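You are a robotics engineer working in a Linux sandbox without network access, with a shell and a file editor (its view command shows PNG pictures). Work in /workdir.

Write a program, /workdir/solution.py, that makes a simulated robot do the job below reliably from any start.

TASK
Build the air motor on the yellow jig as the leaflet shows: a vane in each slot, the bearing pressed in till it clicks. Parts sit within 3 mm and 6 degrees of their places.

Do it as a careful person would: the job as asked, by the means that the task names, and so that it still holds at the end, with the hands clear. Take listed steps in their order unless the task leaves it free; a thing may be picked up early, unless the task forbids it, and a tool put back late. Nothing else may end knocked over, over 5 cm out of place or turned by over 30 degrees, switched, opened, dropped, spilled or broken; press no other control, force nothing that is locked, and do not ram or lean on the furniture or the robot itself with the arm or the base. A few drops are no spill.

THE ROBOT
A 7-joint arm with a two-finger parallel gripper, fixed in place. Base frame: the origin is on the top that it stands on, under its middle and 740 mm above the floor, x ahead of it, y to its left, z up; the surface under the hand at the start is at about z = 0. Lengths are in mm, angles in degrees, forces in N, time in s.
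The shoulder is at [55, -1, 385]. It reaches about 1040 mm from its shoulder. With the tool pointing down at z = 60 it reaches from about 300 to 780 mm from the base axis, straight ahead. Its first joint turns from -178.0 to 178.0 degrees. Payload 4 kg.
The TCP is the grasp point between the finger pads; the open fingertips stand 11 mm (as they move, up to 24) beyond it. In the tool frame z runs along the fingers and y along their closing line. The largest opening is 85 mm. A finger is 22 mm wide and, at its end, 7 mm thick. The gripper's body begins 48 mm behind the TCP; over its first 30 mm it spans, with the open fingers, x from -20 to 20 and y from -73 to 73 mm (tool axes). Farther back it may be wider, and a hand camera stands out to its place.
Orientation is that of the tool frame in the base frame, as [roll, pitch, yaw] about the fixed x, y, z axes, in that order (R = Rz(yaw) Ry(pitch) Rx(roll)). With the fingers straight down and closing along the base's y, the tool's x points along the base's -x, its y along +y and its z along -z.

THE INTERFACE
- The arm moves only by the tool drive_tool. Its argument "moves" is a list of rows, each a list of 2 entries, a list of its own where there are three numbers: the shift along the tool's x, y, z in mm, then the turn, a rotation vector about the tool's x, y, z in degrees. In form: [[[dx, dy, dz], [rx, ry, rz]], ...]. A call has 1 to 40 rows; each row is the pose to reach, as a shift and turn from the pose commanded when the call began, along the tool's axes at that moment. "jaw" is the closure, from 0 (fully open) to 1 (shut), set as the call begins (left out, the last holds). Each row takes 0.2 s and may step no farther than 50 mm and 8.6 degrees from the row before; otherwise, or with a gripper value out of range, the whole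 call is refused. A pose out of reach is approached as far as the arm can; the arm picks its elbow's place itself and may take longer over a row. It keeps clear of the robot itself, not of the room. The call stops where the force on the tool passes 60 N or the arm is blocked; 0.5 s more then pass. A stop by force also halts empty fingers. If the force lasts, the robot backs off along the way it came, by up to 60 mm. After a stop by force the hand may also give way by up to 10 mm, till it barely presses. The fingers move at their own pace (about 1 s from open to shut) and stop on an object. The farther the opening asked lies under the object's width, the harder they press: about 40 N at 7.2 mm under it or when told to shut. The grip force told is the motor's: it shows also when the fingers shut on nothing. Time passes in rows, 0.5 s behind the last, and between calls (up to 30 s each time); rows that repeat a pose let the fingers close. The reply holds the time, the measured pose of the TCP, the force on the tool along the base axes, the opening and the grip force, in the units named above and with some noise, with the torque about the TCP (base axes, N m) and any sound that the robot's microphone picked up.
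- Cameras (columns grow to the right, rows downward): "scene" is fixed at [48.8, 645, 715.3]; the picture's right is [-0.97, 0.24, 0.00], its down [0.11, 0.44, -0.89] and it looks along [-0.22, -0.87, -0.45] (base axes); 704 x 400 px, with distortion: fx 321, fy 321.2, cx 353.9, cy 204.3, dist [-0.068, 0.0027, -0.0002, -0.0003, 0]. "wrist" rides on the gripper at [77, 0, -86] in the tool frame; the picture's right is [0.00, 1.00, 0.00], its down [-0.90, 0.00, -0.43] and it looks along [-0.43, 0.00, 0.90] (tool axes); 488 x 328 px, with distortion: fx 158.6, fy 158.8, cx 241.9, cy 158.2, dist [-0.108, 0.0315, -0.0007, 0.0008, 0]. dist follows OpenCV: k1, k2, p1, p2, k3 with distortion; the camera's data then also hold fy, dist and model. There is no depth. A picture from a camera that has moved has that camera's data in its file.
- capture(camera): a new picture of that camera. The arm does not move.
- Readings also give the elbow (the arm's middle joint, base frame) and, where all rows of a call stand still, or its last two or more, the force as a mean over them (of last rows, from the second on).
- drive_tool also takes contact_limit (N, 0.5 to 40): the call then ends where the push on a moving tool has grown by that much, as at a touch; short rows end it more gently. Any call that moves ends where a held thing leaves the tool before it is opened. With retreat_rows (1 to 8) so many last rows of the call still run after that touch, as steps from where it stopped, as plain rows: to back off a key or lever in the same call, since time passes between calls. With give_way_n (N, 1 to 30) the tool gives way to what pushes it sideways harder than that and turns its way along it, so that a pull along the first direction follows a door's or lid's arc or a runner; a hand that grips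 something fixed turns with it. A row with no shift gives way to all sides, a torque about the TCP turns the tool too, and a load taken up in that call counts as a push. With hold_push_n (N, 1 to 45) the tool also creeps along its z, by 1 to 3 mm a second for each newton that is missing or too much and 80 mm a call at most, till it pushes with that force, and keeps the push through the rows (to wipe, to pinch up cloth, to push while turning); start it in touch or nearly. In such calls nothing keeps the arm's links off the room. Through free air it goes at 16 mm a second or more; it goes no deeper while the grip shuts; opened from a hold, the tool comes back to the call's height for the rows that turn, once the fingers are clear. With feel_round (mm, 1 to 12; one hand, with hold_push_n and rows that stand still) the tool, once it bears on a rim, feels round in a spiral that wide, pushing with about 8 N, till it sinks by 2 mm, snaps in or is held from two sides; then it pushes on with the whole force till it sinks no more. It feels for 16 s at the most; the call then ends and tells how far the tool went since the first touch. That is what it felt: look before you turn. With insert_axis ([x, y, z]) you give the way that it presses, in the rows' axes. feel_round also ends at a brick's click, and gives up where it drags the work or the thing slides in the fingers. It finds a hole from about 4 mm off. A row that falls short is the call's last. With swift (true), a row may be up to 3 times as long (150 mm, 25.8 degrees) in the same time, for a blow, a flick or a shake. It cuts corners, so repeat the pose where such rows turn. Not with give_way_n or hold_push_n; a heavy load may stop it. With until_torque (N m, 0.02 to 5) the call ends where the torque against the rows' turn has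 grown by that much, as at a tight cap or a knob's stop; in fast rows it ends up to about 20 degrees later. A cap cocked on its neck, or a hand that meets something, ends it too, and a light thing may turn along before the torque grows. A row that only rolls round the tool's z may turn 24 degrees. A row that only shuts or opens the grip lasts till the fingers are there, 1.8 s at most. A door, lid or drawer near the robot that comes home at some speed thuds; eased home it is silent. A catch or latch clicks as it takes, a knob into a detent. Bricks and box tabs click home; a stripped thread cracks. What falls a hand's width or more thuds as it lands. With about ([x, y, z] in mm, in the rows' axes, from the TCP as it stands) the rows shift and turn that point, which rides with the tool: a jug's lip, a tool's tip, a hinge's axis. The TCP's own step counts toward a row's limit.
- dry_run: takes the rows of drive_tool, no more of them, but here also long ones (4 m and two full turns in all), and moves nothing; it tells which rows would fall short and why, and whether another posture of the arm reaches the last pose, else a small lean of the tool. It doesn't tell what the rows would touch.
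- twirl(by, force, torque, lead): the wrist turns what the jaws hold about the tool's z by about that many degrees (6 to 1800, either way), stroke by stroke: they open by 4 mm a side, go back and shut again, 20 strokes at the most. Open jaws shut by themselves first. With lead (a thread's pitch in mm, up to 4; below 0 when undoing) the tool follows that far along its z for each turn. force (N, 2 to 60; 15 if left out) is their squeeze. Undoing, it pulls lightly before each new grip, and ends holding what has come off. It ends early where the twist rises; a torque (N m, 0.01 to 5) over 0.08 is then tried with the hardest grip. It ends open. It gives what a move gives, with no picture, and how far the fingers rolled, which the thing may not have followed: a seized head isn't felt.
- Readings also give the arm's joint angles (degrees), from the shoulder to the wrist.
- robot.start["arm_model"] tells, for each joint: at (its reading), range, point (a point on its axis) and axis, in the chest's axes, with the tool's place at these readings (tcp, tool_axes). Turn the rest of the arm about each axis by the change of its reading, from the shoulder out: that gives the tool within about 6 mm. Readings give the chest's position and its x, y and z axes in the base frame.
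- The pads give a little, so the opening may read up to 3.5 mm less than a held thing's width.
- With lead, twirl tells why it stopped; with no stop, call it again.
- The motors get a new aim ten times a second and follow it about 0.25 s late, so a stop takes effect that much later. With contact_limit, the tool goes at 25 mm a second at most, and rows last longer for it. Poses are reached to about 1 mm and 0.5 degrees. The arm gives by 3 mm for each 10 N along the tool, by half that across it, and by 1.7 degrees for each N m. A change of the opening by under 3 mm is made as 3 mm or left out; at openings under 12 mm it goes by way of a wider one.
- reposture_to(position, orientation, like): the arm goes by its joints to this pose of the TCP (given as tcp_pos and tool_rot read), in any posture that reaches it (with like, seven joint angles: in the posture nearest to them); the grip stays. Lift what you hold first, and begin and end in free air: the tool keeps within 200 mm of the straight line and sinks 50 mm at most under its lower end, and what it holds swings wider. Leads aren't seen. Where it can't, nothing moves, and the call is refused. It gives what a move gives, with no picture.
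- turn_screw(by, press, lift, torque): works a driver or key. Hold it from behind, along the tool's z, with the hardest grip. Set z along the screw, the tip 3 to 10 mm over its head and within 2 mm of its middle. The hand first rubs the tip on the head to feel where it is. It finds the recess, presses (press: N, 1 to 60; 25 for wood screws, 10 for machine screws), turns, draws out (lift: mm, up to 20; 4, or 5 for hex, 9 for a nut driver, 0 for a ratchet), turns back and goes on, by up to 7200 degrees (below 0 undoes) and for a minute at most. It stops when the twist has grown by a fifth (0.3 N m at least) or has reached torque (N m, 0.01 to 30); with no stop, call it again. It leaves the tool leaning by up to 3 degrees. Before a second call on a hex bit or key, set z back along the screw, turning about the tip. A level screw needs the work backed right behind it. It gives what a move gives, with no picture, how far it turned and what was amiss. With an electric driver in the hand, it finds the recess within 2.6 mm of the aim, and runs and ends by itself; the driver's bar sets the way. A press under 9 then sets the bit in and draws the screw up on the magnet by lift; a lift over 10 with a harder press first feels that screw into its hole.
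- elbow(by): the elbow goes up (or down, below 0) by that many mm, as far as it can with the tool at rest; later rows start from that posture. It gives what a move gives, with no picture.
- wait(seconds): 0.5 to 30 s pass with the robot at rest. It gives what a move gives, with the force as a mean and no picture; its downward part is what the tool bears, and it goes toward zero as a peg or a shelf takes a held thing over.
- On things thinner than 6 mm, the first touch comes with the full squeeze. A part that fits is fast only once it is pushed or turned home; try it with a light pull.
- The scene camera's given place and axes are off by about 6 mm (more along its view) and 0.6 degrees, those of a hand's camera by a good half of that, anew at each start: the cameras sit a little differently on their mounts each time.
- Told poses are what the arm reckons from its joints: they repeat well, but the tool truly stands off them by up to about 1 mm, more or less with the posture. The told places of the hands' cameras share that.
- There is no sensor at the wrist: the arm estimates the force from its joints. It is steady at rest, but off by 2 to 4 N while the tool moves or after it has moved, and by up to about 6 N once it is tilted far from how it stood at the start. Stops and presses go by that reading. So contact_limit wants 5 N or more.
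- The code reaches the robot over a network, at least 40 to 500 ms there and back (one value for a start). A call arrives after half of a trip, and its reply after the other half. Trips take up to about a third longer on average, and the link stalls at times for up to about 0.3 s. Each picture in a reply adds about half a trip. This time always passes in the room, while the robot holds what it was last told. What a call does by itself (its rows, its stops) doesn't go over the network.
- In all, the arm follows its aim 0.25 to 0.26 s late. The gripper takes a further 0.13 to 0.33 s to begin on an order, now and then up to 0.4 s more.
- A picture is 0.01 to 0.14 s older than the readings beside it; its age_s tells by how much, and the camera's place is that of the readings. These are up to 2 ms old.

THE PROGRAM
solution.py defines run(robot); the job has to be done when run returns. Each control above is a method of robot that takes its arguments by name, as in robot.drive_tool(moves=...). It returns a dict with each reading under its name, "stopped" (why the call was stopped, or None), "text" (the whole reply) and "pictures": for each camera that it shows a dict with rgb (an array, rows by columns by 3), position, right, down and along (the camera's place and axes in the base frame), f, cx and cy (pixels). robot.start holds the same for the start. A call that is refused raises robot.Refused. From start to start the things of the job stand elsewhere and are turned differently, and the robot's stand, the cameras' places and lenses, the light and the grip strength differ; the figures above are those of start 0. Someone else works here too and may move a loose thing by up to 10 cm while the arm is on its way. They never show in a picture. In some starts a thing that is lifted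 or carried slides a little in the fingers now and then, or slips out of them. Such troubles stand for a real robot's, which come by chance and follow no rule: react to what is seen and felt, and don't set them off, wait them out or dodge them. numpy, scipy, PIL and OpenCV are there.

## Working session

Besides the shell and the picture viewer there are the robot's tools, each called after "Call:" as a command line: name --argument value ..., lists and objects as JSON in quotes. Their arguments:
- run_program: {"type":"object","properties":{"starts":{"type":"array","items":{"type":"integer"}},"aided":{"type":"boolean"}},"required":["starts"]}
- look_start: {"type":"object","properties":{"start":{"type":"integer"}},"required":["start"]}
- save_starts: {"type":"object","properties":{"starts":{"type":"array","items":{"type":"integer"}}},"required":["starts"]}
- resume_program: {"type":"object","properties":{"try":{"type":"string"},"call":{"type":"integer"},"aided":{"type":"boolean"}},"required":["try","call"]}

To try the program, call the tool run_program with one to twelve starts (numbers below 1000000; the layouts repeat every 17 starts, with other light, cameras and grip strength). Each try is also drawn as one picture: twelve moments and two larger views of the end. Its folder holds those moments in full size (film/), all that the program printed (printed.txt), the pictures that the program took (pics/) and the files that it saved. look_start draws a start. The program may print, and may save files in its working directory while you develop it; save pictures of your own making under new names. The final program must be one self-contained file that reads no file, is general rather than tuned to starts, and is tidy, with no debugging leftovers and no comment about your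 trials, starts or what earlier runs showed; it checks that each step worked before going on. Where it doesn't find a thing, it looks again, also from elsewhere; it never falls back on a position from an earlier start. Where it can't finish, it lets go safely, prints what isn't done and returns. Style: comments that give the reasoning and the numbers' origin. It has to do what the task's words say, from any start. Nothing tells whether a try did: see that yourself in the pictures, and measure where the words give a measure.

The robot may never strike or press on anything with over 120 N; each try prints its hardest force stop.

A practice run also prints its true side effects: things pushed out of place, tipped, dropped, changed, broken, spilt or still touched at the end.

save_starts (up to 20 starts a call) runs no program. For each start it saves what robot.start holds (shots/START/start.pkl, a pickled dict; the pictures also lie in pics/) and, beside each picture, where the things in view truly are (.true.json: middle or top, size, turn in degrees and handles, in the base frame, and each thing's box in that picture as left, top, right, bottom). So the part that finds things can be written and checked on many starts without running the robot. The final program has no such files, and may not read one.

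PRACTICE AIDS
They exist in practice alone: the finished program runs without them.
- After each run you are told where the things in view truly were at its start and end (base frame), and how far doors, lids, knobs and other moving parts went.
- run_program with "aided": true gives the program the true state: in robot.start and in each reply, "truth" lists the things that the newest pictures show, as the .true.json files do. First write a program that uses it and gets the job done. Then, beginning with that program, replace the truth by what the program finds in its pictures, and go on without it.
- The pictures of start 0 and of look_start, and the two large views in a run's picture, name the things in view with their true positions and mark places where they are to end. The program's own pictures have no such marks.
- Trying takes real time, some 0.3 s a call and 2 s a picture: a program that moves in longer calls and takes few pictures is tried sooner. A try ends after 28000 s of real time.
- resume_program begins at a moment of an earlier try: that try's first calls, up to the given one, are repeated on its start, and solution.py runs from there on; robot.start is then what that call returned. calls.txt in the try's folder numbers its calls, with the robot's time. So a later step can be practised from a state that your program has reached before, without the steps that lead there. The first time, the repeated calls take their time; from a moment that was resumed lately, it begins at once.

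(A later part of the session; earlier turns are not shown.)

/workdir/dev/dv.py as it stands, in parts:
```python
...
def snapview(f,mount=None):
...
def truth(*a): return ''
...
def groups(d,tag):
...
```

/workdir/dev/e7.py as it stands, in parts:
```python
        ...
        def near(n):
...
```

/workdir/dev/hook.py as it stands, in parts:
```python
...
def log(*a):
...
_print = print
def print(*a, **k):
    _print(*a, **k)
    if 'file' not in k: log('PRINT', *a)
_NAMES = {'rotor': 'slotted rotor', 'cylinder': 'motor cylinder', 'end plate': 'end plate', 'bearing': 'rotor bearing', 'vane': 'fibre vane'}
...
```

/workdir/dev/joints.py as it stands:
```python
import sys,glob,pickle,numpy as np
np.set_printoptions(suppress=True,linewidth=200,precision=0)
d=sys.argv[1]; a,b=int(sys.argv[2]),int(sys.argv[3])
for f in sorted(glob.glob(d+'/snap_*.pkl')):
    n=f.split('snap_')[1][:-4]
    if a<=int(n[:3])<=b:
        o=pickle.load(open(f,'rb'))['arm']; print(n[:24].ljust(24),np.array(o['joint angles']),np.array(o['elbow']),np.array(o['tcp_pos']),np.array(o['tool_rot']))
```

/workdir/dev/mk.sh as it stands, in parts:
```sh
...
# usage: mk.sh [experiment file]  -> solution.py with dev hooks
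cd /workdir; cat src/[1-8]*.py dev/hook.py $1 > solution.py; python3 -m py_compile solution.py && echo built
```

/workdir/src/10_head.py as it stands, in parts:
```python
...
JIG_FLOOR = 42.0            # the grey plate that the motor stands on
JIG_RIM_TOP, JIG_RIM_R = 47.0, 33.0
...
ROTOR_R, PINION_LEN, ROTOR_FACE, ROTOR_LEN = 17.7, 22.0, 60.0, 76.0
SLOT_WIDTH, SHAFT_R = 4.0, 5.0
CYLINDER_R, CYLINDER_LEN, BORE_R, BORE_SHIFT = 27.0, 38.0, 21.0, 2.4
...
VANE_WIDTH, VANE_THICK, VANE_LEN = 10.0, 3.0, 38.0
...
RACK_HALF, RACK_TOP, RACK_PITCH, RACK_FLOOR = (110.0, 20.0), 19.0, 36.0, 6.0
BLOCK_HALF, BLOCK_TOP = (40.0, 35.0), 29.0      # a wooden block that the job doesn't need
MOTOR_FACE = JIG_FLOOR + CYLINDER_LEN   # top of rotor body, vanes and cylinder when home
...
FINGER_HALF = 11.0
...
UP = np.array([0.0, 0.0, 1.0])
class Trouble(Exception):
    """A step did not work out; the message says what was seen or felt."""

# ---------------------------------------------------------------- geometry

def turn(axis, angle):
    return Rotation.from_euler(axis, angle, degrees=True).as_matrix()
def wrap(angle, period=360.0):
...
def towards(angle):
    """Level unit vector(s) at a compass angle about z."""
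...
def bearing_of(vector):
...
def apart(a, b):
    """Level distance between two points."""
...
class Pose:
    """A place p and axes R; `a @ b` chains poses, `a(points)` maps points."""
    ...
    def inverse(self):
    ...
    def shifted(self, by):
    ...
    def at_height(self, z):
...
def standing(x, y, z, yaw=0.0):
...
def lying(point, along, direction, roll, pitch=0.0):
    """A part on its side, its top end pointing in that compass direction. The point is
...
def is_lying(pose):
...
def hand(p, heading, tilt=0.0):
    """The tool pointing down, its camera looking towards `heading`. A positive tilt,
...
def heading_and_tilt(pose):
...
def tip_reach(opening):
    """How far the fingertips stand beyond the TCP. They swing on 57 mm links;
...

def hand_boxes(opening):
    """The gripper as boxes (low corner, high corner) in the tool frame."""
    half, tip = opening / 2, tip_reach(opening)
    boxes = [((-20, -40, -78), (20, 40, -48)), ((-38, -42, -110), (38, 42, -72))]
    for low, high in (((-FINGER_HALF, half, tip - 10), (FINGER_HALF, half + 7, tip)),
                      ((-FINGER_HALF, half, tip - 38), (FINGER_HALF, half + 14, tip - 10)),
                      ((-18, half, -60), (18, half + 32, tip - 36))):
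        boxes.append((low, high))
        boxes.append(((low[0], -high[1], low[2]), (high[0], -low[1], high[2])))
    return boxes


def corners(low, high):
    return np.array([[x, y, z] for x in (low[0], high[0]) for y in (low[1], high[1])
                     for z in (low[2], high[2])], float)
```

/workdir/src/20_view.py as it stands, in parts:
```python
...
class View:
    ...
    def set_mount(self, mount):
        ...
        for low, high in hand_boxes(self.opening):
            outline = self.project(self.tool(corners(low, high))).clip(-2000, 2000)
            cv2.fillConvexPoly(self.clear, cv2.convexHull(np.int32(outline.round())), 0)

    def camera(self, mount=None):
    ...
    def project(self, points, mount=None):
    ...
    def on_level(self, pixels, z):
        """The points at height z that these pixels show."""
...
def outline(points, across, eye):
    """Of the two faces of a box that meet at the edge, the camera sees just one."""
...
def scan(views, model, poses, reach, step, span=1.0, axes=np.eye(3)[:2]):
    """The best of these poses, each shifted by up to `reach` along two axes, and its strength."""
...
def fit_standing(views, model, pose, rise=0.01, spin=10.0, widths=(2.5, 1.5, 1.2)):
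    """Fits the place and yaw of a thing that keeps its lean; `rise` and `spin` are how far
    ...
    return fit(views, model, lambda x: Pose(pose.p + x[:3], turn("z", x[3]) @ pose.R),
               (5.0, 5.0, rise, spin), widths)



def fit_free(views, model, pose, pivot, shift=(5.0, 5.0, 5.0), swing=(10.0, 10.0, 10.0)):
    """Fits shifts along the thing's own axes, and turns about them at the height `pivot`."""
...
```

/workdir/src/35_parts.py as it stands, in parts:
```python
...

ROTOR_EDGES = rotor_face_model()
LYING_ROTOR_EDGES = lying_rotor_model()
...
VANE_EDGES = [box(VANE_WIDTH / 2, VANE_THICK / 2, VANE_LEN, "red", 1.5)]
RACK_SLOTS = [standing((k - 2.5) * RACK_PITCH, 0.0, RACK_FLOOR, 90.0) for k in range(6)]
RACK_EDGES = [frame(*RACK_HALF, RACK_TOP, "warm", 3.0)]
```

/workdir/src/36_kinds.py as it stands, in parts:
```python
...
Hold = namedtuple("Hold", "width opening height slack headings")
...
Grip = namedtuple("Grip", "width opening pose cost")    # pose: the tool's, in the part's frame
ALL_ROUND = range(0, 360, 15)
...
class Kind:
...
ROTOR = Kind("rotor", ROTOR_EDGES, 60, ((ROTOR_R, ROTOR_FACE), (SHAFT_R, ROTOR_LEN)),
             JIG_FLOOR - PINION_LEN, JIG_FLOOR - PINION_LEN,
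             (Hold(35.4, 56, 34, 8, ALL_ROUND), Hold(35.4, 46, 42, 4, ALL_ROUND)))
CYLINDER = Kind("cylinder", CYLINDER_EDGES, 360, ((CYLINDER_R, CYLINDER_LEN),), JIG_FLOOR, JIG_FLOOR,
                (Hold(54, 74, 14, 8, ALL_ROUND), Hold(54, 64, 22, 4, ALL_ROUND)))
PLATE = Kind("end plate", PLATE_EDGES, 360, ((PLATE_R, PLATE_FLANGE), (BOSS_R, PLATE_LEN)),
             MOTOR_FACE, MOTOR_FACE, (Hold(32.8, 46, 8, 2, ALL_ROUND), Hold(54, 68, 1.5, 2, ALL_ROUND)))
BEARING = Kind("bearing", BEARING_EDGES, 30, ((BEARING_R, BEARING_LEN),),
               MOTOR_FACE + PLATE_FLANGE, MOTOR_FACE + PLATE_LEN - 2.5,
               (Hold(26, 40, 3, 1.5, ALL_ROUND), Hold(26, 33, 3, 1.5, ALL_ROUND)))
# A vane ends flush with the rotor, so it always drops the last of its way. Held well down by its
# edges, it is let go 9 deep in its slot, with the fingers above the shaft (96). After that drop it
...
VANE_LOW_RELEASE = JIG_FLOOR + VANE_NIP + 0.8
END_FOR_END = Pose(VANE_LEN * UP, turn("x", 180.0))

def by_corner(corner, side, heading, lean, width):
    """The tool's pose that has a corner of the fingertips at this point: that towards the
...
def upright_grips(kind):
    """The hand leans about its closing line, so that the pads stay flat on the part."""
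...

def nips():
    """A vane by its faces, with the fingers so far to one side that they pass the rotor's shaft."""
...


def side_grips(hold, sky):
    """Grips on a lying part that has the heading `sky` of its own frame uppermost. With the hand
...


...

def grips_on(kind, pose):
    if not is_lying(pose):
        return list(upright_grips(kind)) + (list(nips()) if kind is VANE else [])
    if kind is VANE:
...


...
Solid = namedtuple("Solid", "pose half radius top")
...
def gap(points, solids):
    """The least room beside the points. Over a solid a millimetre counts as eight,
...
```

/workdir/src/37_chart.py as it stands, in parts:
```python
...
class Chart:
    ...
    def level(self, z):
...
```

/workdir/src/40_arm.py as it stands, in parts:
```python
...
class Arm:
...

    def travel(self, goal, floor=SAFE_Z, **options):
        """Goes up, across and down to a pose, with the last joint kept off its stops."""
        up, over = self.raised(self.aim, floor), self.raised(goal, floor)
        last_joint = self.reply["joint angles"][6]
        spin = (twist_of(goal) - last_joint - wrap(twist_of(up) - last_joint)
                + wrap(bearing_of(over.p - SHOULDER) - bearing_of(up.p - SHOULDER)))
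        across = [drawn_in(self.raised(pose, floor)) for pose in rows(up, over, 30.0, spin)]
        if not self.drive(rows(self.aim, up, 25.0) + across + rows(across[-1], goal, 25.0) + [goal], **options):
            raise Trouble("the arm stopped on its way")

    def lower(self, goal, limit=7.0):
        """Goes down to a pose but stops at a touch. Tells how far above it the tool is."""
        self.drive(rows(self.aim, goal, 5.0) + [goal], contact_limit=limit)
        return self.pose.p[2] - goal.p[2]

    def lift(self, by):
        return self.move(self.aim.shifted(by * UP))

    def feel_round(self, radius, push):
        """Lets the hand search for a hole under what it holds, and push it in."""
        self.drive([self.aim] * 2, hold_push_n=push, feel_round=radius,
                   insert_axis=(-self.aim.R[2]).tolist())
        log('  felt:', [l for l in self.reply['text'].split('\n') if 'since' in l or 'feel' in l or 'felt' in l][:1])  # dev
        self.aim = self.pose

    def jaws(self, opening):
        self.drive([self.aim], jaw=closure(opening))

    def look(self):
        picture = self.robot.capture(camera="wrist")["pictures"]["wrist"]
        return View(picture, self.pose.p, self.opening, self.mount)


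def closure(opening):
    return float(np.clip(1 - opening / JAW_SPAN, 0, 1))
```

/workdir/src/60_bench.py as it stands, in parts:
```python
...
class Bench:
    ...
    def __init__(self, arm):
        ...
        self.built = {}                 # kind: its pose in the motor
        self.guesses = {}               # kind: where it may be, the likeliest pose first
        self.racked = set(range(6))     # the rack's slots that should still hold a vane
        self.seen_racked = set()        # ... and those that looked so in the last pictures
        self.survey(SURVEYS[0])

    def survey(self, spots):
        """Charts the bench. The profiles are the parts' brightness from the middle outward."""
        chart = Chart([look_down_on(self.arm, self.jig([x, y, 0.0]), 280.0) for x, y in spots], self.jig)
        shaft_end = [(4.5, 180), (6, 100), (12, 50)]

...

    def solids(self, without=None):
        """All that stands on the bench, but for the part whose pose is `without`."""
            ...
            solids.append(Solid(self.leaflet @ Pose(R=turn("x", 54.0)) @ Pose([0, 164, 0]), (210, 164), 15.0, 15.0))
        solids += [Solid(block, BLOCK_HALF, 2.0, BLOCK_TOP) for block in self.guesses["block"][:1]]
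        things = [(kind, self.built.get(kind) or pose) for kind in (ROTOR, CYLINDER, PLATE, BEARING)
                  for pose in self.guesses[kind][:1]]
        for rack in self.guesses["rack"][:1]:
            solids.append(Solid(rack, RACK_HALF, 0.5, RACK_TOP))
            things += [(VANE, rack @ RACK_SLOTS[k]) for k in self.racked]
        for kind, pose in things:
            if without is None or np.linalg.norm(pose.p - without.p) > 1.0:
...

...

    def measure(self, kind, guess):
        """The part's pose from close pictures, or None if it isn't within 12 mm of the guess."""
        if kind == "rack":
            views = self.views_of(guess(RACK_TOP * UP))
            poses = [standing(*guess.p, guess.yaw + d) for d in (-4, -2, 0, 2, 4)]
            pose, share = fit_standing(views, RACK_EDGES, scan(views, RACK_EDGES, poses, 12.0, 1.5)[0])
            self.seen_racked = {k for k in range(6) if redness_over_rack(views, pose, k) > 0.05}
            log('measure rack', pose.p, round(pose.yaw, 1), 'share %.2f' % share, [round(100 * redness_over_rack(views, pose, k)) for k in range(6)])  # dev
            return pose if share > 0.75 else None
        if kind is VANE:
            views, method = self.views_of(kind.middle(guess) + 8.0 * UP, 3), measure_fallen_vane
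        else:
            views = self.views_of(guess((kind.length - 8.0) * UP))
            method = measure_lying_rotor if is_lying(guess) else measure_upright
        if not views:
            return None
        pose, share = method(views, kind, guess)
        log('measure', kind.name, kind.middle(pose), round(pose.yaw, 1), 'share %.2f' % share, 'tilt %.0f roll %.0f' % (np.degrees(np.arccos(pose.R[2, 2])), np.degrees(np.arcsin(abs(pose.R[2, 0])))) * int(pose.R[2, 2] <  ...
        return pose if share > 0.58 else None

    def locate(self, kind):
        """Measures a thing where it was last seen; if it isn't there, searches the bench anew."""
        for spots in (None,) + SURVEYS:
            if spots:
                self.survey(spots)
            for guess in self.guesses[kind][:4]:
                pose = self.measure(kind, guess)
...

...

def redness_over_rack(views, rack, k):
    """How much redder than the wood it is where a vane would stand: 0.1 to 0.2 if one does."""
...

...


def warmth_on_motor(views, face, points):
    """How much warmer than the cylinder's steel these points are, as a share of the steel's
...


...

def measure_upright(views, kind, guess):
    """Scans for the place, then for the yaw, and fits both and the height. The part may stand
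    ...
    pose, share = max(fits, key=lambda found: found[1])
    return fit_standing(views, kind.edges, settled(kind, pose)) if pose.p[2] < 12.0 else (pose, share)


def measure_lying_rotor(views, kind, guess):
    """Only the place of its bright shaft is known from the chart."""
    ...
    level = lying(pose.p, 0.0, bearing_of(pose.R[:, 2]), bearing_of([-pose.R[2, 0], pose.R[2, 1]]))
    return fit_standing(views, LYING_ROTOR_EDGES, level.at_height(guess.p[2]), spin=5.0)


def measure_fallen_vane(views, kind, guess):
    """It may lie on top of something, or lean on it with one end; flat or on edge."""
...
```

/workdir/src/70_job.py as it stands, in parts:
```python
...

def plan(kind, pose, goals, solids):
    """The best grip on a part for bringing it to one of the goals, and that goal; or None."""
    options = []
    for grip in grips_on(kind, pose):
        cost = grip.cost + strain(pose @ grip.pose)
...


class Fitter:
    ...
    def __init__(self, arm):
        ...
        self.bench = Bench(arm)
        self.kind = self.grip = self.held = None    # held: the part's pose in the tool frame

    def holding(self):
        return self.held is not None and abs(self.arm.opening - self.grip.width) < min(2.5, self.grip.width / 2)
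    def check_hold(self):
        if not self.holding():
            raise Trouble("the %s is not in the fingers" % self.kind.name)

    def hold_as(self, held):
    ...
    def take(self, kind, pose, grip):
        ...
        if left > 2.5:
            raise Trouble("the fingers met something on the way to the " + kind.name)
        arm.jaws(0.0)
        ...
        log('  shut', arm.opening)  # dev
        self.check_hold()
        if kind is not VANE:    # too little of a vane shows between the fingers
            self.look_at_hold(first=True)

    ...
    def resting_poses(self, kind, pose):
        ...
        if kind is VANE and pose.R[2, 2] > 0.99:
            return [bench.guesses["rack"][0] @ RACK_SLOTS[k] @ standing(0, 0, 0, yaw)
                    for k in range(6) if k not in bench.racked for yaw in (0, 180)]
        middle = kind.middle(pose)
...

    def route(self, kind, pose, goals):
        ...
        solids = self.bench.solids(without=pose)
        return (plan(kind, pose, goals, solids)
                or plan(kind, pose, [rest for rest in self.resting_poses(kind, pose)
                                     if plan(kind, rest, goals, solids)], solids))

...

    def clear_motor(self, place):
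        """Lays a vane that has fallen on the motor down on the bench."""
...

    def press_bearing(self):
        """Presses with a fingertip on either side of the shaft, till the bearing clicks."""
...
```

View /workdir/dev/m.png

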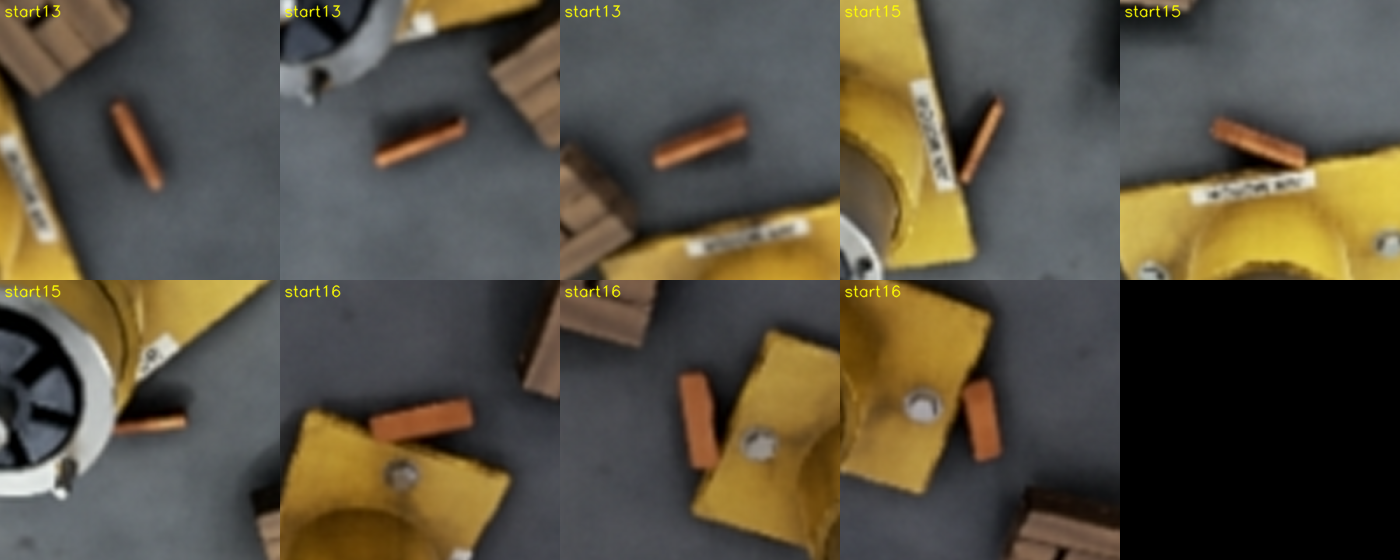

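```bash
cd /workdir && grep "take: left" runs/023_start13/log.txt | cut -c1-120 | head -14; python3 dev/joints.py runs/023_start13 45 48; ls runs/023_start13/film; grep -n "take: left" runs/02[13]_*/log.txt | awk '{ if ($4>2.0) print }' | grep -v start13 | cut -c1-150 | head
```

```text
[18] take: left -0.3 err [-0.1 -0.1 -0.3] F [0.0, 0.2, -1.2]
[24] take: left 0.1 err [-0.  -0.3  0.1] F [0.3, 0.1, -2.5]
[32] take: left -0.4 err [-0.2 -0.5 -0.4] F [-1.9, -0.2, -2.5]
[47] take: left 5.8 err [ 0.7 -2.3  5.8] F [-0.4, -0.6, -2.0]
[62] take: left 5.0 err [-0.5 -1.3  5. ] F [-0.7, 1.3, -1.5]
[77] take: left 7.7 err [-0.2 -0.9  7.7] F [0.9, -1.3, -1.8]
[92] take: left 7.1 err [-0.   0.   7.1] F [1.5, 0.9, -2.1]
[107] take: left 7.1 err [ 0.  -1.   7.1] F [0.3, -0.1, -0.5]
[122] take: left 4.1 err [ 0.1 -2.2  4.1] F [0.2, 1.7, -1.5]
[137] take: left 6.2 err [-0.7 -0.9  6.2] F [-1.5, 0.1, -1.2]
[152] take: left 7.0 err [-0.  -1.3  7. ] F [-1.8, 3.8, -2.3]
[167] take: left 5.6 err [-0.4 -1.   5.6] F [-1.2, 1.7, -1.0]
[182] take: left 6.3 err [-0.1 -1.7  6.3] F [-0.6, 0.3, -0.7]
[197] take: left 4.4 err [-0.3 -1.6  4.4] F [-2.7, 1.3, -1.1]
045_views_of-measure     [-19.  45.  18. 106. -24.  33.  -7.] [ 341. -102.  681.] [ 446. -232.  106.] [180.   0. -60.]
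046_views_of-measure     [-29.  43.  -4. 106.   6.  31.  52.] [ 307. -144.  694.] [ 459. -198.  115.] [-180.    0.   30.]
047_views_of-measure     [ -6.  48.  40. 113. -49.  38. -72.] [371. -39. 666.] [ 414. -224.  106.] [ 180.   -0. -149.]
048_views_of-look_into_m [-13.  41.   9. 105. -10.  34.   9.] [327. -68. 703.] [ 487. -147.  134.] [-180.   -0.  -19.]
00_0s.png
01_48s.png
02_88s.png
03_153s.png
04_228s.png
05_364s.png
06_501s.png
07_732s.png
08_856s.png
09_1064s.png
10_1244s.png
11_1516s.png
runs/021_start6/log.txt:178:[490] take: left 2.1 err [-0.5  1.4  2.1] F [-1.4, -0.6, 2.2]
```

View /workdir/runs/023_start13/film.png

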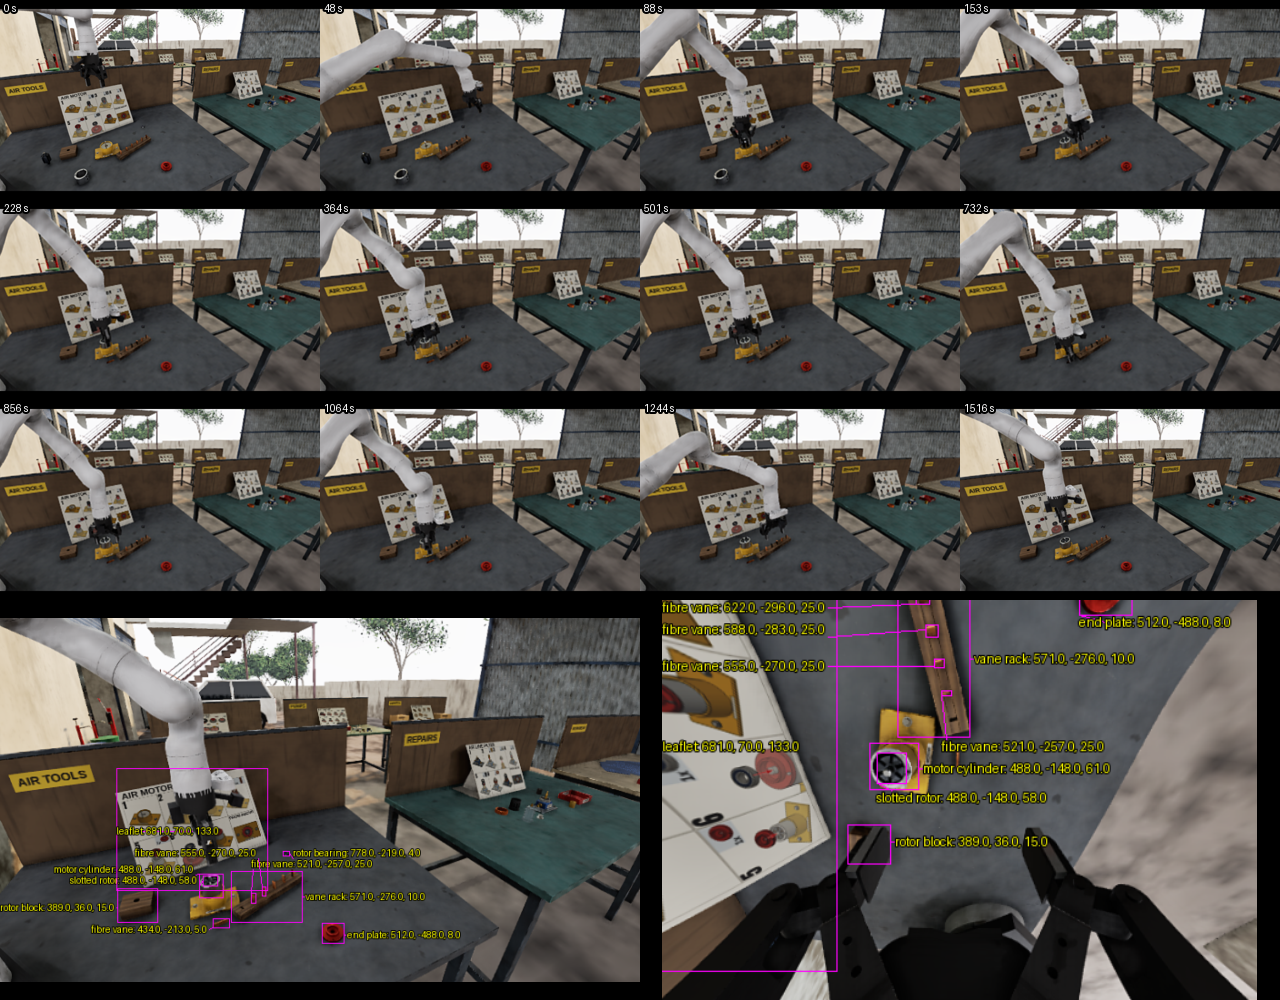

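```bash
cd /workdir && python3 - <<'E'
import glob,re
for d in sorted(glob.glob('runs/0[12]*_start*')):
    try: L=open(d+'/log.txt').read().split('\n')
    except: continue
    o=[];first=None
    for l in L:
        m=re.search(r'hold (first|hover) share (\S+) shift \[([^\]]*)\] turn \[([^\]]*)\] \| true-est \[([^\]]*)\] yaw (\S+) tilt (\S+)',l)
        if m and m[1]=='hover': o.append('%s z%.1f/%.1f t%s'%(m[2],float(m[3].split()[2]),float(m[5].split()[2]),m[7]))
    if o: print(d[5:],' | '.join(o), 'SLIP'*sum('left the tool' in l for l in L))
E
grep -h "hover | true" runs/02[13]_start{1,3,4,6,15}/log.txt 2>/dev/null | cut -c1-70 | head -30
```

```text
014_start0 0.81 z-0.4/0.0 t0 | 0.85 z-0.6/-0.2 t0 
015_start0 0.81 z-0.7/-0.6 t0 | 0.93 z-0.3/0.5 t0 | 0.37 z-1.1/-0.3 t1 | 0.53 z-1.6/-0.3 t1 | 0.50 z3.0/0.2 t1 | 0.37 z-0.5/-0.2 t1 | 0.33 z-1.7/-0.0 t1 | 0.33 z5.8/0.1 t2 | 0.71 z1.2/-0.1 t0 | 1.00 z0.2/0.4 t0 
020_start4 0.50 z-0.5/-0.7 t0 SLIP
020_start6 0.82 z-0.7/0.3 t0 
021_start0 0.83 z-0.6/-0.1 t0 | 0.88 z-0.6/-0.3 t0 | 0.72 z0.1/0.1 t0 | 0.96 z0.4/-0.2 t0 
021_start1 0.63 z-1.9/0.2 t0 | 0.92 z-0.7/0.3 t0 SLIPSLIPSLIP
021_start2 0.66 z0.0/-0.7 t0 | 0.75 z-0.7/0.7 t0 | 0.79 z-0.0/-0.5 t0 | 0.98 z0.6/0.5 t0 
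021_start3 0.64 z0.0/-0.7 t0 | 0.87 z-0.1/0.2 t0 SLIP
021_start4 0.59 z-0.9/-0.6 t0 | 0.93 z-0.2/0.2 t0 | 0.80 z0.0/-0.0 t0 | 0.99 z-0.2/-0.1 t0 SLIP
021_start5 0.55 z-0.5/-0.5 t0 | 0.90 z-1.2/0.6 t0 | 0.75 z0.2/0.2 t0 | 0.98 z-0.5/0.1 t0 
021_start6 0.84 z-0.8/0.3 t1 | 0.92 z-0.1/0.5 t0 SLIP
021_start7 0.84 z-0.0/-0.2 t0 | 0.95 z0.6/-0.1 t0 | 0.70 z-0.7/-0.3 t0 | 0.97 z0.4/0.1 t0 
021_start8 0.85 z0.2/-0.1 t0 
021_start9 0.49 z3.1/0.8 t0 | 0.89 z-0.5/-0.1 t0 | 0.72 z-0.2/0.0 t0 | 0.98 z0.2/-0.6 t0 
023_start10 0.48 z-0.6/-0.5 t0 | 0.94 z-1.0/0.6 t0 
023_start11 0.78 z0.1/0.1 t0 | 0.83 z0.1/0.3 t0 
023_start12 0.62 z0.5/0.3 t0 | 0.86 z-0.3/0.8 t0 | 0.73 z-0.6/0.4 t0 | 0.99 z0.1/0.7 t0 
023_start13 0.98 z0.3/0.1 t0 | 0.95 z0.3/0.1 t0 
023_start14 0.83 z-1.1/-0.1 t0 | 0.94 z-0.5/0.1 t0 | 0.74 z1.8/-0.6 t0 | 0.94 z0.4/-0.3 t0 
023_start15 0.65 z0.9/0.4 t0 | 0.94 z-0.3/0.4 t0 SLIP
023_start16 0.68 z0.5/-0.5 t0 | 0.97 z-0.1/0.8 t0 
023_start8 0.82 z-0.0/-0.1 t0 | 0.85 z-0.3/0.3 t0 
[47]   hover | true-est [ 0.4 -0.3 -1. ] yaw -0 tilt 178
[66]   hover | true-est [ 0.1  0.  -0.2] yaw 0 tilt 179
[71]   hover | true-est [-0.   0.2  0.2] yaw 0 tilt 0
[37]   hover | true-est [ 0.3  0.4 -0.1] yaw -1 tilt 0
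[42]   hover | true-est [ 0.2  0.8 -0.4] yaw -0 tilt 0
[47]   hover | true-est [0.  0.4 0.3] yaw 0 tilt 0
[52]   hover | true-est [-0.1  0.4  0. ] yaw -0 tilt 1
[57]   hover | true-est [-0.6  0.   0. ] yaw 0 tilt 1
[62]   hover | true-est [ 0.4  0.5 -0.6] yaw 0 tilt 0
```

```bash
cd /workdir && grep -B4 "left the tool" runs/0[12]*_start*/log.txt | grep "route\|left the tool\|shut" | cut -c1-170
```

```text
runs/016_start0/log.txt:[3]   short: [-0.6  2.4 -2.3] stopped in row 9: the held thing left the tool; the commanded pose is now the measured one [-60.8, 54.1, -45.5, 100.
runs/016_start0/log.txt:[3] turned p [ 453.  -256.7  119.4] err [0. 0. 0.] F [-0.7, 1.7, 1.0] w 0.0 32.3 t 462.5 stopped in row 9: the held thing left the tool; the comma
runs/020_start4/log.txt:[40]   short: [ 2.5 64.6  0.4] stopped in row 8: the held thing left the tool; the commanded pose is now the measured one [-19.6, 40.2, 11.0, 98.7
runs/021_start1/log.txt-[32] route vane w 3.0 14.0 to [ 443.1 -174.7   47.3] [(-73, 0), (-21, 0)]
runs/021_start1/log.txt-[32]   shut 3.1
runs/021_start1/log.txt:[32]   short: [ 0.2  0.4 -0.2] stopped in row 15: the held thing left the tool; the commanded pose is now the measured on [-38.2, 36.0, -19.6, 111
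runs/021_start1/log.txt-[51] route vane w 3.0 14.0 to [ 443.2 -174.4   47.3] [(-74, 0), (-23, 0)]
runs/021_start1/log.txt-[51]   shut 3.1
runs/021_start1/log.txt:[51]   short: [-0.5 -0.4 -0.2] stopped in row 16: the held thing left the tool; the commanded pose is now the measured on [-51.9, 42.1, -41.6, 110
runs/021_start1/log.txt-[75] route vane w 3.0 14.0 to [ 443.  -174.5   47.3] [(-75, 0), (-23, 0)]
runs/021_start1/log.txt-[75]   shut 3.1
runs/021_start1/log.txt:[75]   short: [218.6 -30.9  -0.8] stopped in row 8: the held thing left the tool; the commanded pose is now the measured one [-49.3, 67.8, -55.7, 
runs/021_start3/log.txt-[32] route vane w 3.0 14.0 to [ 139.8 -436.8   47.3] [(67, 0), (-11, 0)]
runs/021_start3/log.txt-[32]   shut 3.1
runs/021_start3/log.txt:[32]   short: [18.5 -4.9 -0.1] stopped in row 15: the held thing left the tool; the commanded pose is now the measured on [-96.6, 41.2, -26.2, 102
runs/021_start4/log.txt-[32] route vane w 3.0 14.0 to [ 500.5 -145.5   47.3] [(53, 0), (32, 0)]
runs/021_start4/log.txt-[32]   shut 3.2
runs/021_start4/log.txt:[32]   short: [-35.1 123.1  12.4] stopped in row 4: the held thing left the tool; the commanded pose is now the measured one [-21.9, 45.4, 16.3, 9
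runs/021_start6/log.txt-[32] route vane w 3.0 14.0 to [407.7 -67.2  47.3] [(88, 0), (-35, 0)]
runs/021_start6/log.txt-[32]   shut 3.1
runs/021_start6/log.txt:[32]   short: [133.5  71.1   0.2] stopped in row 5: the held thing left the tool; the commanded pose is now the measured one [-57.8, 46.2, -46.2, 
runs/022_start1/log.txt-[24]   shut 3.1
runs/022_start1/log.txt:[24]   short: [197.4 -31.9  19.2] stopped in row 4: the held thing left the tool; the commanded pose is now the measured one [-25.9, 55.6, 16.3, 6
runs/022_start1/log.txt-[29]   shut 3.1
runs/022_start1/log.txt:[30]   short: [-47.7  56.3   0.1] stopped in row 7: the held thing left the tool; the commanded pose is now the measured one [-21.6, 50.2, 15.4, 7
runs/022_start1/log.txt-[31]   shut 3.1
runs/022_start1/log.txt:[31]   short: [-0.2 -0.8 -0.1] stopped in row 15: the held thing left the tool; the commanded pose is now the measured on [-17.0, 36.8, 8.7, 108.2
runs/022_start4/log.txt-[30]   shut 3.2
runs/022_start4/log.txt:[31]   short: [ 25.9 -63.5  -0.4] stopped in row 11: the held thing left the tool; the commanded pose is now the measured on [-28.6, 56.5, 19.2, 6
runs/022_start6/log.txt-[24]   shut 3.1
runs/022_start6/log.txt:[25]   short: [ 4.9 -3.7 -0. ] stopped in row 7: the held thing left the tool; the commanded pose is now the measured one [-58.1, 47.9, -49.2, 104
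runs/022_start6/log.txt-[36]   shut 3.1
runs/022_start6/log.txt:[37]   short: [-0.2 -0.7  0.4] stopped in row 10: the held thing left the tool; the commanded pose is now the measured on [-56.3, 50.5, -48.0, 97.
runs/023_start15/log.txt-[53] route vane w 3.0 14.0 to [477.9  67.1   5. ] [(-22, -30), (3, -30)]
runs/023_start15/log.txt-[53]   shut 3.2
runs/023_start15/log.txt:[53]   short: [ -18.9 -173.4   28.6] stopped in row 5: the held thing left the tool; the commanded pose is now the measured one [44.4, 60.2, 31.4
```

```bash
cd /workdir && cp -r src dev/src_v1 && python3 - <<'E'
import re
def sub(f,a,b,cnt=1):
    s=open(f).read(); assert a in s,(f,a); open(f,'w').write(s.replace(a,b,cnt))
def between(f,a,b,new):
    s=open(f).read(); i=s.index(a); j=s.index(b,i) if b else len(s); open(f,'w').write(s[:i]+new+s[j:])
# hand model
between('src/10_head.py','def hand_boxes','def corners','''def hand_boxes(opening):
    """The gripper as boxes (low corner, high corner) in the tool frame: its body, and on
    each side the fingertip, the finger, its knuckle and the outer link that bulges above it."""
    half, tip = opening / 2, tip_reach(opening)
    boxes = [((-20, -40, -78), (20, 40, -48)), ((-38, -42, -110), (38, 42, -72))]
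    for low, high in (((-FINGER_HALF, half, tip - 10), (FINGER_HALF, half + 7, tip)),
                      ((-FINGER_HALF, half, tip - 38), (FINGER_HALF, half + 14, tip - 10)),
                      ((-18, half, -60), (18, half + 32, tip - 36)),
                      ((-12, half, -100), (12, 66 + half / 5, -42))):
        boxes.append((low, high))
        boxes.append(((low[0], -high[1], low[2]), (high[0], -low[1], high[2])))
    return boxes


''')
sub('src/20_view.py','''            outline = self.project(self.tool(corners(low, high))).clip(-2000, 2000)
            cv2.fillConvexPoly(self.clear, cv2.convexHull(np.int32(outline.round())), 0)
''','''            self.ignore(self.tool(corners(low, high)))

    def ignore(self, points):
        """Strikes out the pixels of what lies between these points."""
        pixels = self.project(points).clip(-2000, 2000)
        cv2.fillConvexPoly(self.clear, cv2.convexHull(np.int32(pixels.round())), 0)
''')
sub('src/20_view.py','''               (5.0, 5.0, rise, spin), widths)



''','''               (5.0, 5.0, rise, spin), widths)


''')
sub('src/35_parts.py','''RACK_SLOTS =''','''RACKED_VANE_EDGES = [edge._replace(seen=above_rack) for edge in VANE_EDGES]
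RACK_SLOTS =''')
sub('src/35_parts.py','''ROTOR_EDGES = rotor''','''def above_rack(points, across, eye):
    return outline(points, across, eye) & (points[:, 2] > RACK_TOP - RACK_FLOOR + 3.0)


ROTOR_EDGES = rotor''')
f='src/36_kinds.py'
between(f,'# A vane ends flush','END_FOR_END','''# A vane ends flush with the rotor, so it has to drop the last of its way. It is held by its
# edges and let go 9 deep in its slot, with the fingers above the shaft (96).
VANE = Kind("vane", VANE_EDGES, 180, ((VANE_WIDTH / 2, VANE_LEN),), JIG_FLOOR, MOTOR_FACE - 9,
            (Hold(VANE_WIDTH, 22, 27, 2, (90, 270)),))
''')
between(f,'def nips','def side_grips','')
sub(f,'''list(upright_grips(kind)) + (list(nips()) if kind is VANE else [])''','list(upright_grips(kind))')
sub(f,'''def grips_on(''','''def presses_on(pose):
    """Ways to set the shut fingertips on a lying vane: flat and reaching past its axis by
    so much, or with a corner. Where it leans on something, its lower end is the best place."""
    half_height = np.abs(pose.R[2, :2]) @ (VANE_WIDTH / 2, VANE_THICK / 2)
    for along in (6.0, VANE_LEN / 2, VANE_LEN - 6.0):
        top = pose(along * UP) + half_height * UP
        for rank, (lean, past) in enumerate(((0, 11), (0, 4), (0, 0), (20, 0), (-20, 0), (40, 0), (-40, 0))):
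            side = np.copysign(1, lean)
            for heading in ALL_ROUND:
                tool = by_corner(top + past * towards(heading), side, heading, lean, 0.0)
                yield Grip(0.0, 0.0, pose.inverse() @ tool, rank + top[2] + abs(along - VANE_LEN / 2) / 10)


def grips_on(''')
# arm
f='src/40_arm.py'
between(f,'    def travel(','    def lower(','''    def travel(self, goal, floor=SAFE_Z, **options):
        """Goes up, across and down to a pose, with the last joint kept off its stops."""
        self.keep_posture(floor)
        for _ in range(2):
            up, over = self.raised(self.aim, floor), self.raised(goal, floor)
            last_joint = self.reply["joint angles"][6]
            spin = (twist_of(goal) - last_joint - wrap(twist_of(up) - last_joint)
                    + wrap(bearing_of(over.p - SHOULDER) - bearing_of(up.p - SHOULDER)))
            across = [drawn_in(self.raised(pose, floor)) for pose in rows(up, over, 30.0, spin)]
            if self.drive(rows(self.aim, up, 25.0) + across + rows(across[-1], goal, 25.0) + [goal], **options):
                return
            if self.reply["stopped"]:
                raise Trouble(self.reply["stopped"])
            self.unwind()       # a joint has run into its stop
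        raise Trouble("the arm can't reach that place")

    def keep_posture(self, floor):
        """The arm picks its own posture, and that drifts: the elbow sinks to one side, and
        a strong lean of the hand can flip the wrist over."""
        sideways = np.cross(UP, towards(bearing_of(self.pose(WRIST) - SHOULDER)))
        if abs((self.reply["elbow"] - SHOULDER) @ sideways) > 170.0:
            self.move(self.raised(self.aim, floor))
            self.note(self.robot.elbow(by=400.0))
            log('  elbow', self.reply['joint angles'], self.pose.p - self.aim.p)  # dev
        if abs(self.reply["joint angles"][4]) > 125.0:
            self.unwind()

    def unwind(self):
        """Takes the plain posture. The tool may sink by 50 and stray by 200 on the way,
        so this is done well above the leaflet, whose top is at 270."""
        self.move(drawn_in(self.raised(self.aim, 340.0)))
        outward = bearing_of(self.aim.p - SHOULDER)
        plain = hand(SHOULDER + 420.0 * towards(outward), outward + 180.0)
        self.note(self.robot.reposture_to(
            position=plain.p.tolist(), like=[outward, 20, 0, 100, 0, 60, 0],
            orientation=Rotation.from_matrix(plain.R).as_euler("xyz", degrees=True).tolist()))
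        self.aim = self.pose if self.reply["stopped"] else plain
        log('  unwind', self.reply['joint angles'], self.pose.p - self.aim.p)  # dev

''')
# bench
f='src/60_bench.py'
sub(f,'''        self.seen_racked = set()        # ... and those that looked so in the last pictures
''','')
sub(f,'''        chart = Chart([look_down_on(self.arm, self.jig([x, y, 0.0]), 280.0) for x, y in spots], self.jig)
''','''        views = [look_down_on(self.arm, self.jig([x, y, 0.0]), 280.0) for x, y in spots]
        for pose in self.racked_vanes():    # smeared, they would pass for vanes that have fallen
            for view in views:
                view.ignore(pose(corners((-7.0, -3.5, RACK_TOP - RACK_FLOOR), (7.0, 3.5, VANE_LEN + 2.0))))
        chart = Chart(views, self.jig)
''')
sub(f,'''        self.guesses = {}               # kind: where it may be, the likeliest pose first''','''        self.guesses = {"rack": []}     # kind: where it may be, the likeliest pose first''')
sub(f,'''    def solids(self''','''    def rack_slots(self):
        return [rack @ slot for rack in self.guesses["rack"][:1] for slot in RACK_SLOTS]

    def racked_vanes(self):
        return [slot for k, slot in enumerate(self.rack_slots()) if k in self.racked]

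    def empty_slots(self):
        return [slot for k, slot in enumerate(self.rack_slots()) if k not in self.racked]

    def solids(self''')
between(f,'''        solids += [Solid(block''','''        for kind, pose in things''','''        solids += [Solid(block, BLOCK_HALF, 2.0, BLOCK_TOP) for block in self.guesses["block"][:1]]
        solids += [Solid(rack, RACK_HALF, 0.5, RACK_TOP) for rack in self.guesses["rack"][:1]]
        things = [(kind, self.built.get(kind) or pose) for kind in (ROTOR, CYLINDER, PLATE, BEARING)
                  for pose in self.guesses[kind][:1]] + [(VANE, pose) for pose in self.racked_vanes()]
''')
between(f,'    def measure(self','    def locate','''    def measure(self, kind, guess):
        """The thing's pose from close pictures, or None if it isn't within 12 mm of the guess."""
        if kind == "rack":
            views = self.views_of(guess(RACK_TOP * UP))
        elif kind is VANE:
            views = self.views_of(kind.middle(guess) + 5.0 * UP, 3)
        else:
            views = self.views_of(guess((kind.length - 8.0) * UP))
        if not views:
            return None
        if kind == "rack":
            pose, share = measure_rack(views, guess)
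            log('measure rack', pose.p, round(pose.yaw, 1), 'share %.2f' % share)  # dev
            return pose if share > 0.75 else None
        if kind is VANE:
            fits = measure_fallen_vane(views, kind.middle(guess))
            fits += [measure_racked_vane(views, slot) for slot in self.empty_slots()
                     if apart(slot.p, kind.middle(guess)) < 30.0]
        else:
            fits = measure_lying_rotor(views, guess) if is_lying(guess) else measure_upright(views, kind, guess)
        pose, share = max(fits, key=lambda found: found[1])
        log('measure', kind.name, kind.middle(pose), round(pose.yaw, 1), 'share %.2f' % share, 'tilt %.0f roll %.0f' % (np.degrees(np.arccos(pose.R[2, 2].clip(-1, 1))), np.degrees(np.arcsin(min(abs(pose.R[2, 0]), 1)))) * int(pose.R[2, 2] < .999), truth(views[-1], kind, pose), [round(s, 2) for p, s in fits])  # dev
        # Where there is no such thing, up to half of the edge points fit by chance.
        return pose if share > 0.58 else None

''')
between(f,'def redness_over_rack','def warmth_on','')
sub(f,'''def measure_upright(''','''def measure_rack(views, guess):
    poses = [standing(*guess.p, guess.yaw + d) for d in (-4, -2, 0, 2, 4)]
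    return fit_standing(views, RACK_EDGES, scan(views, RACK_EDGES, poses, 12.0, 1.5)[0])


def measure_racked_vane(views, slot):
    """The slot's pose is known better than so small a thing can be measured."""
    pose, _ = scan(views, RACKED_VANE_EDGES, [slot], 2.0, 0.5)
    return slot, fit_standing(views, RACKED_VANE_EDGES, pose, spin=3.0)[1]


def measure_upright(''')
sub(f,'''    return fit_standing(views, kind.edges, settled(kind, pose)) if pose.p[2] < 12.0 else (pose, share)''','''    return [fit_standing(views, kind.edges, settled(kind, pose)) if pose.p[2] < 12.0 else (pose, share)]''')
sub(f,'def measure_lying_rotor(views, kind, guess)','def measure_lying_rotor(views, guess)')
sub(f,'''    return fit_standing(views, LYING_ROTOR_EDGES, level.at_height(guess.p[2]), spin=5.0)''','''    return [fit_standing(views, LYING_ROTOR_EDGES, level.at_height(guess.p[2]), spin=5.0)]''')
between(f,'def measure_fallen_vane',None,'''def measure_fallen_vane(views, near):
    """It may lie on top of something, or lean on it with one end. Gives a fit for it lying
    flat and one for it on edge."""
    half, ground = VANE_LEN / 2, MOTOR_FACE if near[2] > JIG_RIM_TOP else 0.0
    poses = [lying(np.array([near[0], near[1], ground + z]), half, a, 90.0)
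             for z in range(2, 35, 4) for a in range(0, 180, 9)]
    pose, _ = scan(views, VANE_EDGES, poses, 15.0, 2.5, span=2.0)
    middle, direction, fits = VANE.middle(pose), bearing_of(pose.R[:, 2]), []
    for roll in (90.0, 0.0):
        poses = [lying(middle + z * UP, half, direction + a, roll, pitch)
                 for z in (-3, 0, 3) for a in (-4, 0, 4) for pitch in range(-50, 51, 10)]
        pose, _ = scan(views, VANE_EDGES, poses, 3.0, 1.5, span=1.5)
        pose, _ = fit_free(views, VANE_EDGES, pose, half, (3, 3, 3), (5, 5, 0.1))
        upward = pose.R[:, 2] * np.sign(pose.R[2, 2])
        pitch = np.degrees(np.arcsin(upward[2]))
        pose = lying(VANE.middle(pose), half, bearing_of(upward), roll, pitch if pitch > 7.0 else 0.0)
        fits.append(fit_standing(views, VANE_EDGES, settled(VANE, pose), spin=5.0))
    return fits
''')
# job
f='src/70_job.py'
sub(f,'''def plan(kind, pose, goals, solids):
    """The best grip on a part for bringing it to one of the goals, and that goal; or None."""
    options = []
    for grip in grips_on(kind, pose):''','''def plan(grips, pose, goals, solids):
    """The best grip for bringing a part from its pose to one of the goals, and that goal; or None."""
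    options = []
    for grip in grips:''')
sub(f,'''            return [bench.guesses["rack"][0] @ RACK_SLOTS[k] @ standing(0, 0, 0, yaw)
                    for k in range(6) if k not in bench.racked for yaw in (0, 180)]''','''            return [slot @ standing(0, 0, 0, yaw) for slot in bench.empty_slots() for yaw in (0, 180)]''')
sub(f,'''        return (plan(kind, pose, goals, solids)
                or plan(kind, pose, [rest for rest in self.resting_poses(kind, pose)
                                     if plan(kind, rest, goals, solids)], solids))''','''        grips = grips_on(kind, pose)
        return (plan(grips, pose, goals, solids)
                or plan(grips, pose, [rest for rest in self.resting_poses(kind, pose)
                                      if plan(grips_on(kind, rest), rest, goals, solids)], solids))''')
sub(f,'''    # held: the part's pose in the tool frame
''','''    # held: the part's pose in the tool frame
        self.missed = None                          # where a vane was last reached for in vain
''')
between(f,'    def clear_motor','    def press_bearing','''    def drag(self, pose):
        """Draws a fallen vane 35 mm into the open, under the shut fingertips."""
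        arm, solids = self.arm, self.bench.solids()
        hull = VANE.hull(pose)
        body = np.linspace(hull[::2], hull[1::2], 7).reshape(-1, 3)
        body[:, 2] = hull[:, 2].min() + VANE_THICK      # so that what it lies on doesn't count

        def room(way):
            return (sum(gap(body + share * way, solids) for share in (0.15, 0.5, 1.0))
                    - 0.1 * abs(apart(pose.p + way, SHOULDER) - 470.0))
        way = max(35.0 * towards(np.array(ALL_ROUND, float)), key=room)
        route = plan(list(presses_on(pose)), pose, [pose.shifted(way)], solids)
        if not route:
            raise Trouble("there is no room to get at the fallen vane")
        start = pose @ route[0].pose
        arm.travel(arm.raised(start), jaw=1.0)
        left = arm.lower(start.shifted(-6.0 * UP)) - 6.0
        log('drag', way, 'lean %.0f' % heading_and_tilt(start)[1], 'left %.1f' % left)  # dev
        arm.wipe(way, 8.0)
        log('  dragged', arm.pose.p - start.p, arm.reply['wrist_force'], arm.reply['stopped'])  # dev
        arm.move(arm.raised(arm.aim))
        log('  err', arm.pose.p - arm.aim.p)  # dev
        self.bench.guesses[VANE] = [route[1]]

    def bring_vane(self, pose, route):
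        """Brings a vane along its route. If there is none, or if this vane has been missed
        at this same place before, a lying one is drawn elsewhere first."""
        bench, middle = self.bench, VANE.middle(pose)
        again = self.missed is not None and np.linalg.norm(middle - self.missed) < 4.0
        bench.guesses[VANE], self.missed = [pose], None
        if is_lying(pose) and (again or not route):
            return self.drag(pose)
        slot = {k for k, place in enumerate(bench.rack_slots()) if np.linalg.norm(place.p - pose.p) < 1.0}
        try:
            self.bring(VANE, pose, route)
        except Missed:
            self.missed = middle
            if not again:       # the rack may just have been moved
                slot = set()
            raise
        finally:
            bench.racked -= slot

    def clear_motor(self, place):
        """Takes a vane that has fallen on the motor down to the bench."""
        pose = self.bench.measure(VANE, lying(place, VANE_LEN / 2, 0.0, 90.0))
        if pose:
            self.bring_vane(pose, plan(grips_on(VANE, pose), pose, self.resting_poses(VANE, pose),
                                       self.bench.solids()))
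        return bool(pose)

    def fit_vane(self, slots, wanted):
        """Brings one of the `wanted` vanes to one of these slots, or a step on the way there."""
        bench = self.bench
        bench.locate("rack")
        if len(bench.racked) < wanted:      # one has fallen; it goes first, as it may be in the way
            pose = bench.locate(VANE)
        else:
            pose = min(bench.racked_vanes(), key=lambda vane: apart(vane.p, SHOULDER))
        goals = [slot.at_height(VANE.release) @ standing(0, 0, 0, yaw) @ end
                 for slot in slots for yaw in (0, 180) for end in (Pose(), END_FOR_END)]
        self.bring_vane(pose, self.route(VANE, pose, goals))
        bench.guesses[VANE] = [pose for pose in bench.guesses[VANE] if apart(pose.p, bench.jig.p) > BORE_R]

    def turn_rotor(self, angle):
        """Turns the rotor by its shaft. Open by 16, the fingers pass inside the dowel pin."""
        arm, top = self.arm, self.bench.built[ROTOR](ROTOR_LEN * UP)
        start = hand(top + (tip_reach(2 * SHAFT_R) - 10.0) * UP, bearing_of(top - SHOULDER) + 180.0 - angle / 2)
        arm.travel(arm.raised(start), jaw=closure(16.0))
        try:
            if arm.lower(start) > 2.5:
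                raise Trouble("the fingers met something on the way to the shaft")
            arm.jaws(0.0)
            log('turn %.0f' % angle, 'w', arm.opening, 'err', arm.pose.p - start.p, 'F', arm.reply['wrist_force'], arm.reply['ft_torque'])  # dev
            end = Pose(start.p, turn("z", angle) @ start.R)
            arm.drive(rows(arm.aim, end, 20.0, angle) + [end], until_torque=0.3)
            log('  turned', arm.pose.p - start.p, round(wrap(arm.pose.yaw - end.yaw), 1), 'F', arm.reply['wrist_force'], arm.reply['ft_torque'])  # dev
        finally:
            arm.jaws(16.0)
            arm.move(arm.raised(arm.aim))

    def fit_vanes(self):
        """A vane may bounce outward as it lands, as far as the eccentric bore lets it: by 1.2 in
        the two slots beside the dowel pin, but by up to 5.4 in the others. So only those two are
        filled, and the rotor is turned on for the next pair. It ends as the leaflet draws it."""
        bench = self.bench

        def beside_pin(slots, angle):
            return [slot for slot in slots if abs(wrap(slot.yaw + angle - bench.jig.yaw + 90.0)) < 45.0]
        for _ in range(40):
            try:
                slots, litter = self.look_into_motor()
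                askew = wrap(bench.built[ROTOR].yaw - bench.jig.yaw, 60.0)
                if litter is not None and self.clear_motor(litter):
                    continue
                if beside_pin(slots, 0.0):
                    self.fit_vane(beside_pin(slots, 0.0), len(slots))
                elif slots or abs(askew) > 2.5:
                    self.turn_rotor(max((step - askew for step in (0, 60, -60, 120, -120, 180)),
                                        key=lambda angle: len(beside_pin(slots, angle))))
                else:
                    return
            except Trouble as trouble:
                print("trying again:", trouble)
        raise Trouble("not all six vanes are in")

''')
sub(f,'''            raise Trouble("the fingers met something on the way to the " + kind.name)''','''            raise Missed("the fingers met something on the way to the " + kind.name)''')
sub(f,'''        self.check_hold()
        if kind is not VANE:    # too''','''        if not self.holding():
            raise Missed("the fingers didn't shut on the " + kind.name)
        if kind is not VANE:    # too''')
sub('src/10_head.py','''

# ---------------------------------------------------------------- geometry''','''

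class Missed(Trouble):
    """The fingers didn't get hold of a part."""


# ---------------------------------------------------------------- geometry''')
sub('src/40_arm.py','''    def jaws(''','''    def wipe(self, way, push):
        """Moves level by `way`, bearing down all along."""
        self.move(self.aim.shifted(way), 5.0, hold_push_n=push, insert_axis=(-self.aim.R[2]).tolist())
        self.aim = self.pose

    def jaws(''')
sub('dev/hook.py','''    _print(*a, **k)
''','''    if 'file' in k or not str(a[0]).startswith('trying again'): _print(*a, **k)
''')
E
dev/mk.sh && cat > dev/t29.py <<'E'
exec(open('dev/dv.py').read())
# standing hypothesis, true and false cases
for d in ('runs/023_start12','runs/023_start15','runs/021_start6'):
    seen=set()
    for g in groups(d,'measure vane'):
        if len(g)<2: continue
        V=[snapview(f) for f in g]; T,vanes=things(V)
        if 'vane rack' not in T: continue
        R=standing(*T['vane rack']['centre'][:2],0,T['vane rack']['yaw'])
        c=V[0].on_level([V[0].centre+[0,8]],15)[0]
        for k,s in enumerate(RACK_SLOTS):
            s=R@s; full=any(np.linalg.norm(VANE.middle(s)-t['centre'])<3 for t in vanes); near=any(apart(s.p,t['centre'])<30 and 20<t['tilt']<160 for t in vanes)
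            if apart(s.p,c)<45 and (k,full,near) not in seen:
                seen.add((k,full,near)); print(d[9:],g[0].split('snap_')[1][:3],k,full,'near'*near,'%.2f'%measure_racked_vane(V,s)[1],end=' | ')
    print()
E
python3 dev/t29.py
```

```text
built
start12 045 0 False  0.03 | start12 078 1 True  0.80 | start12 078 2 True  0.72 | start12 078 3 True  0.81 | start12 081 5 True  0.82 | start12 105 4 True  0.75 | start12 221 3 False near 0.24 | start12 221 4 True near 0.60 | 
start15 045 2 True  0.76 | start15 045 3 True  0.80 | start15 069 0 False  0.03 | start15 069 1 True  0.74 | start15 072 4 True  0.87 | start15 315 5 True  0.74 | 
start6 047 3 True  0.50 | start6 047 4 True  0.66 | start6 062 1 True  0.56 | start6 062 2 True  0.76 | start6 346 5 True  0.62 | 
```

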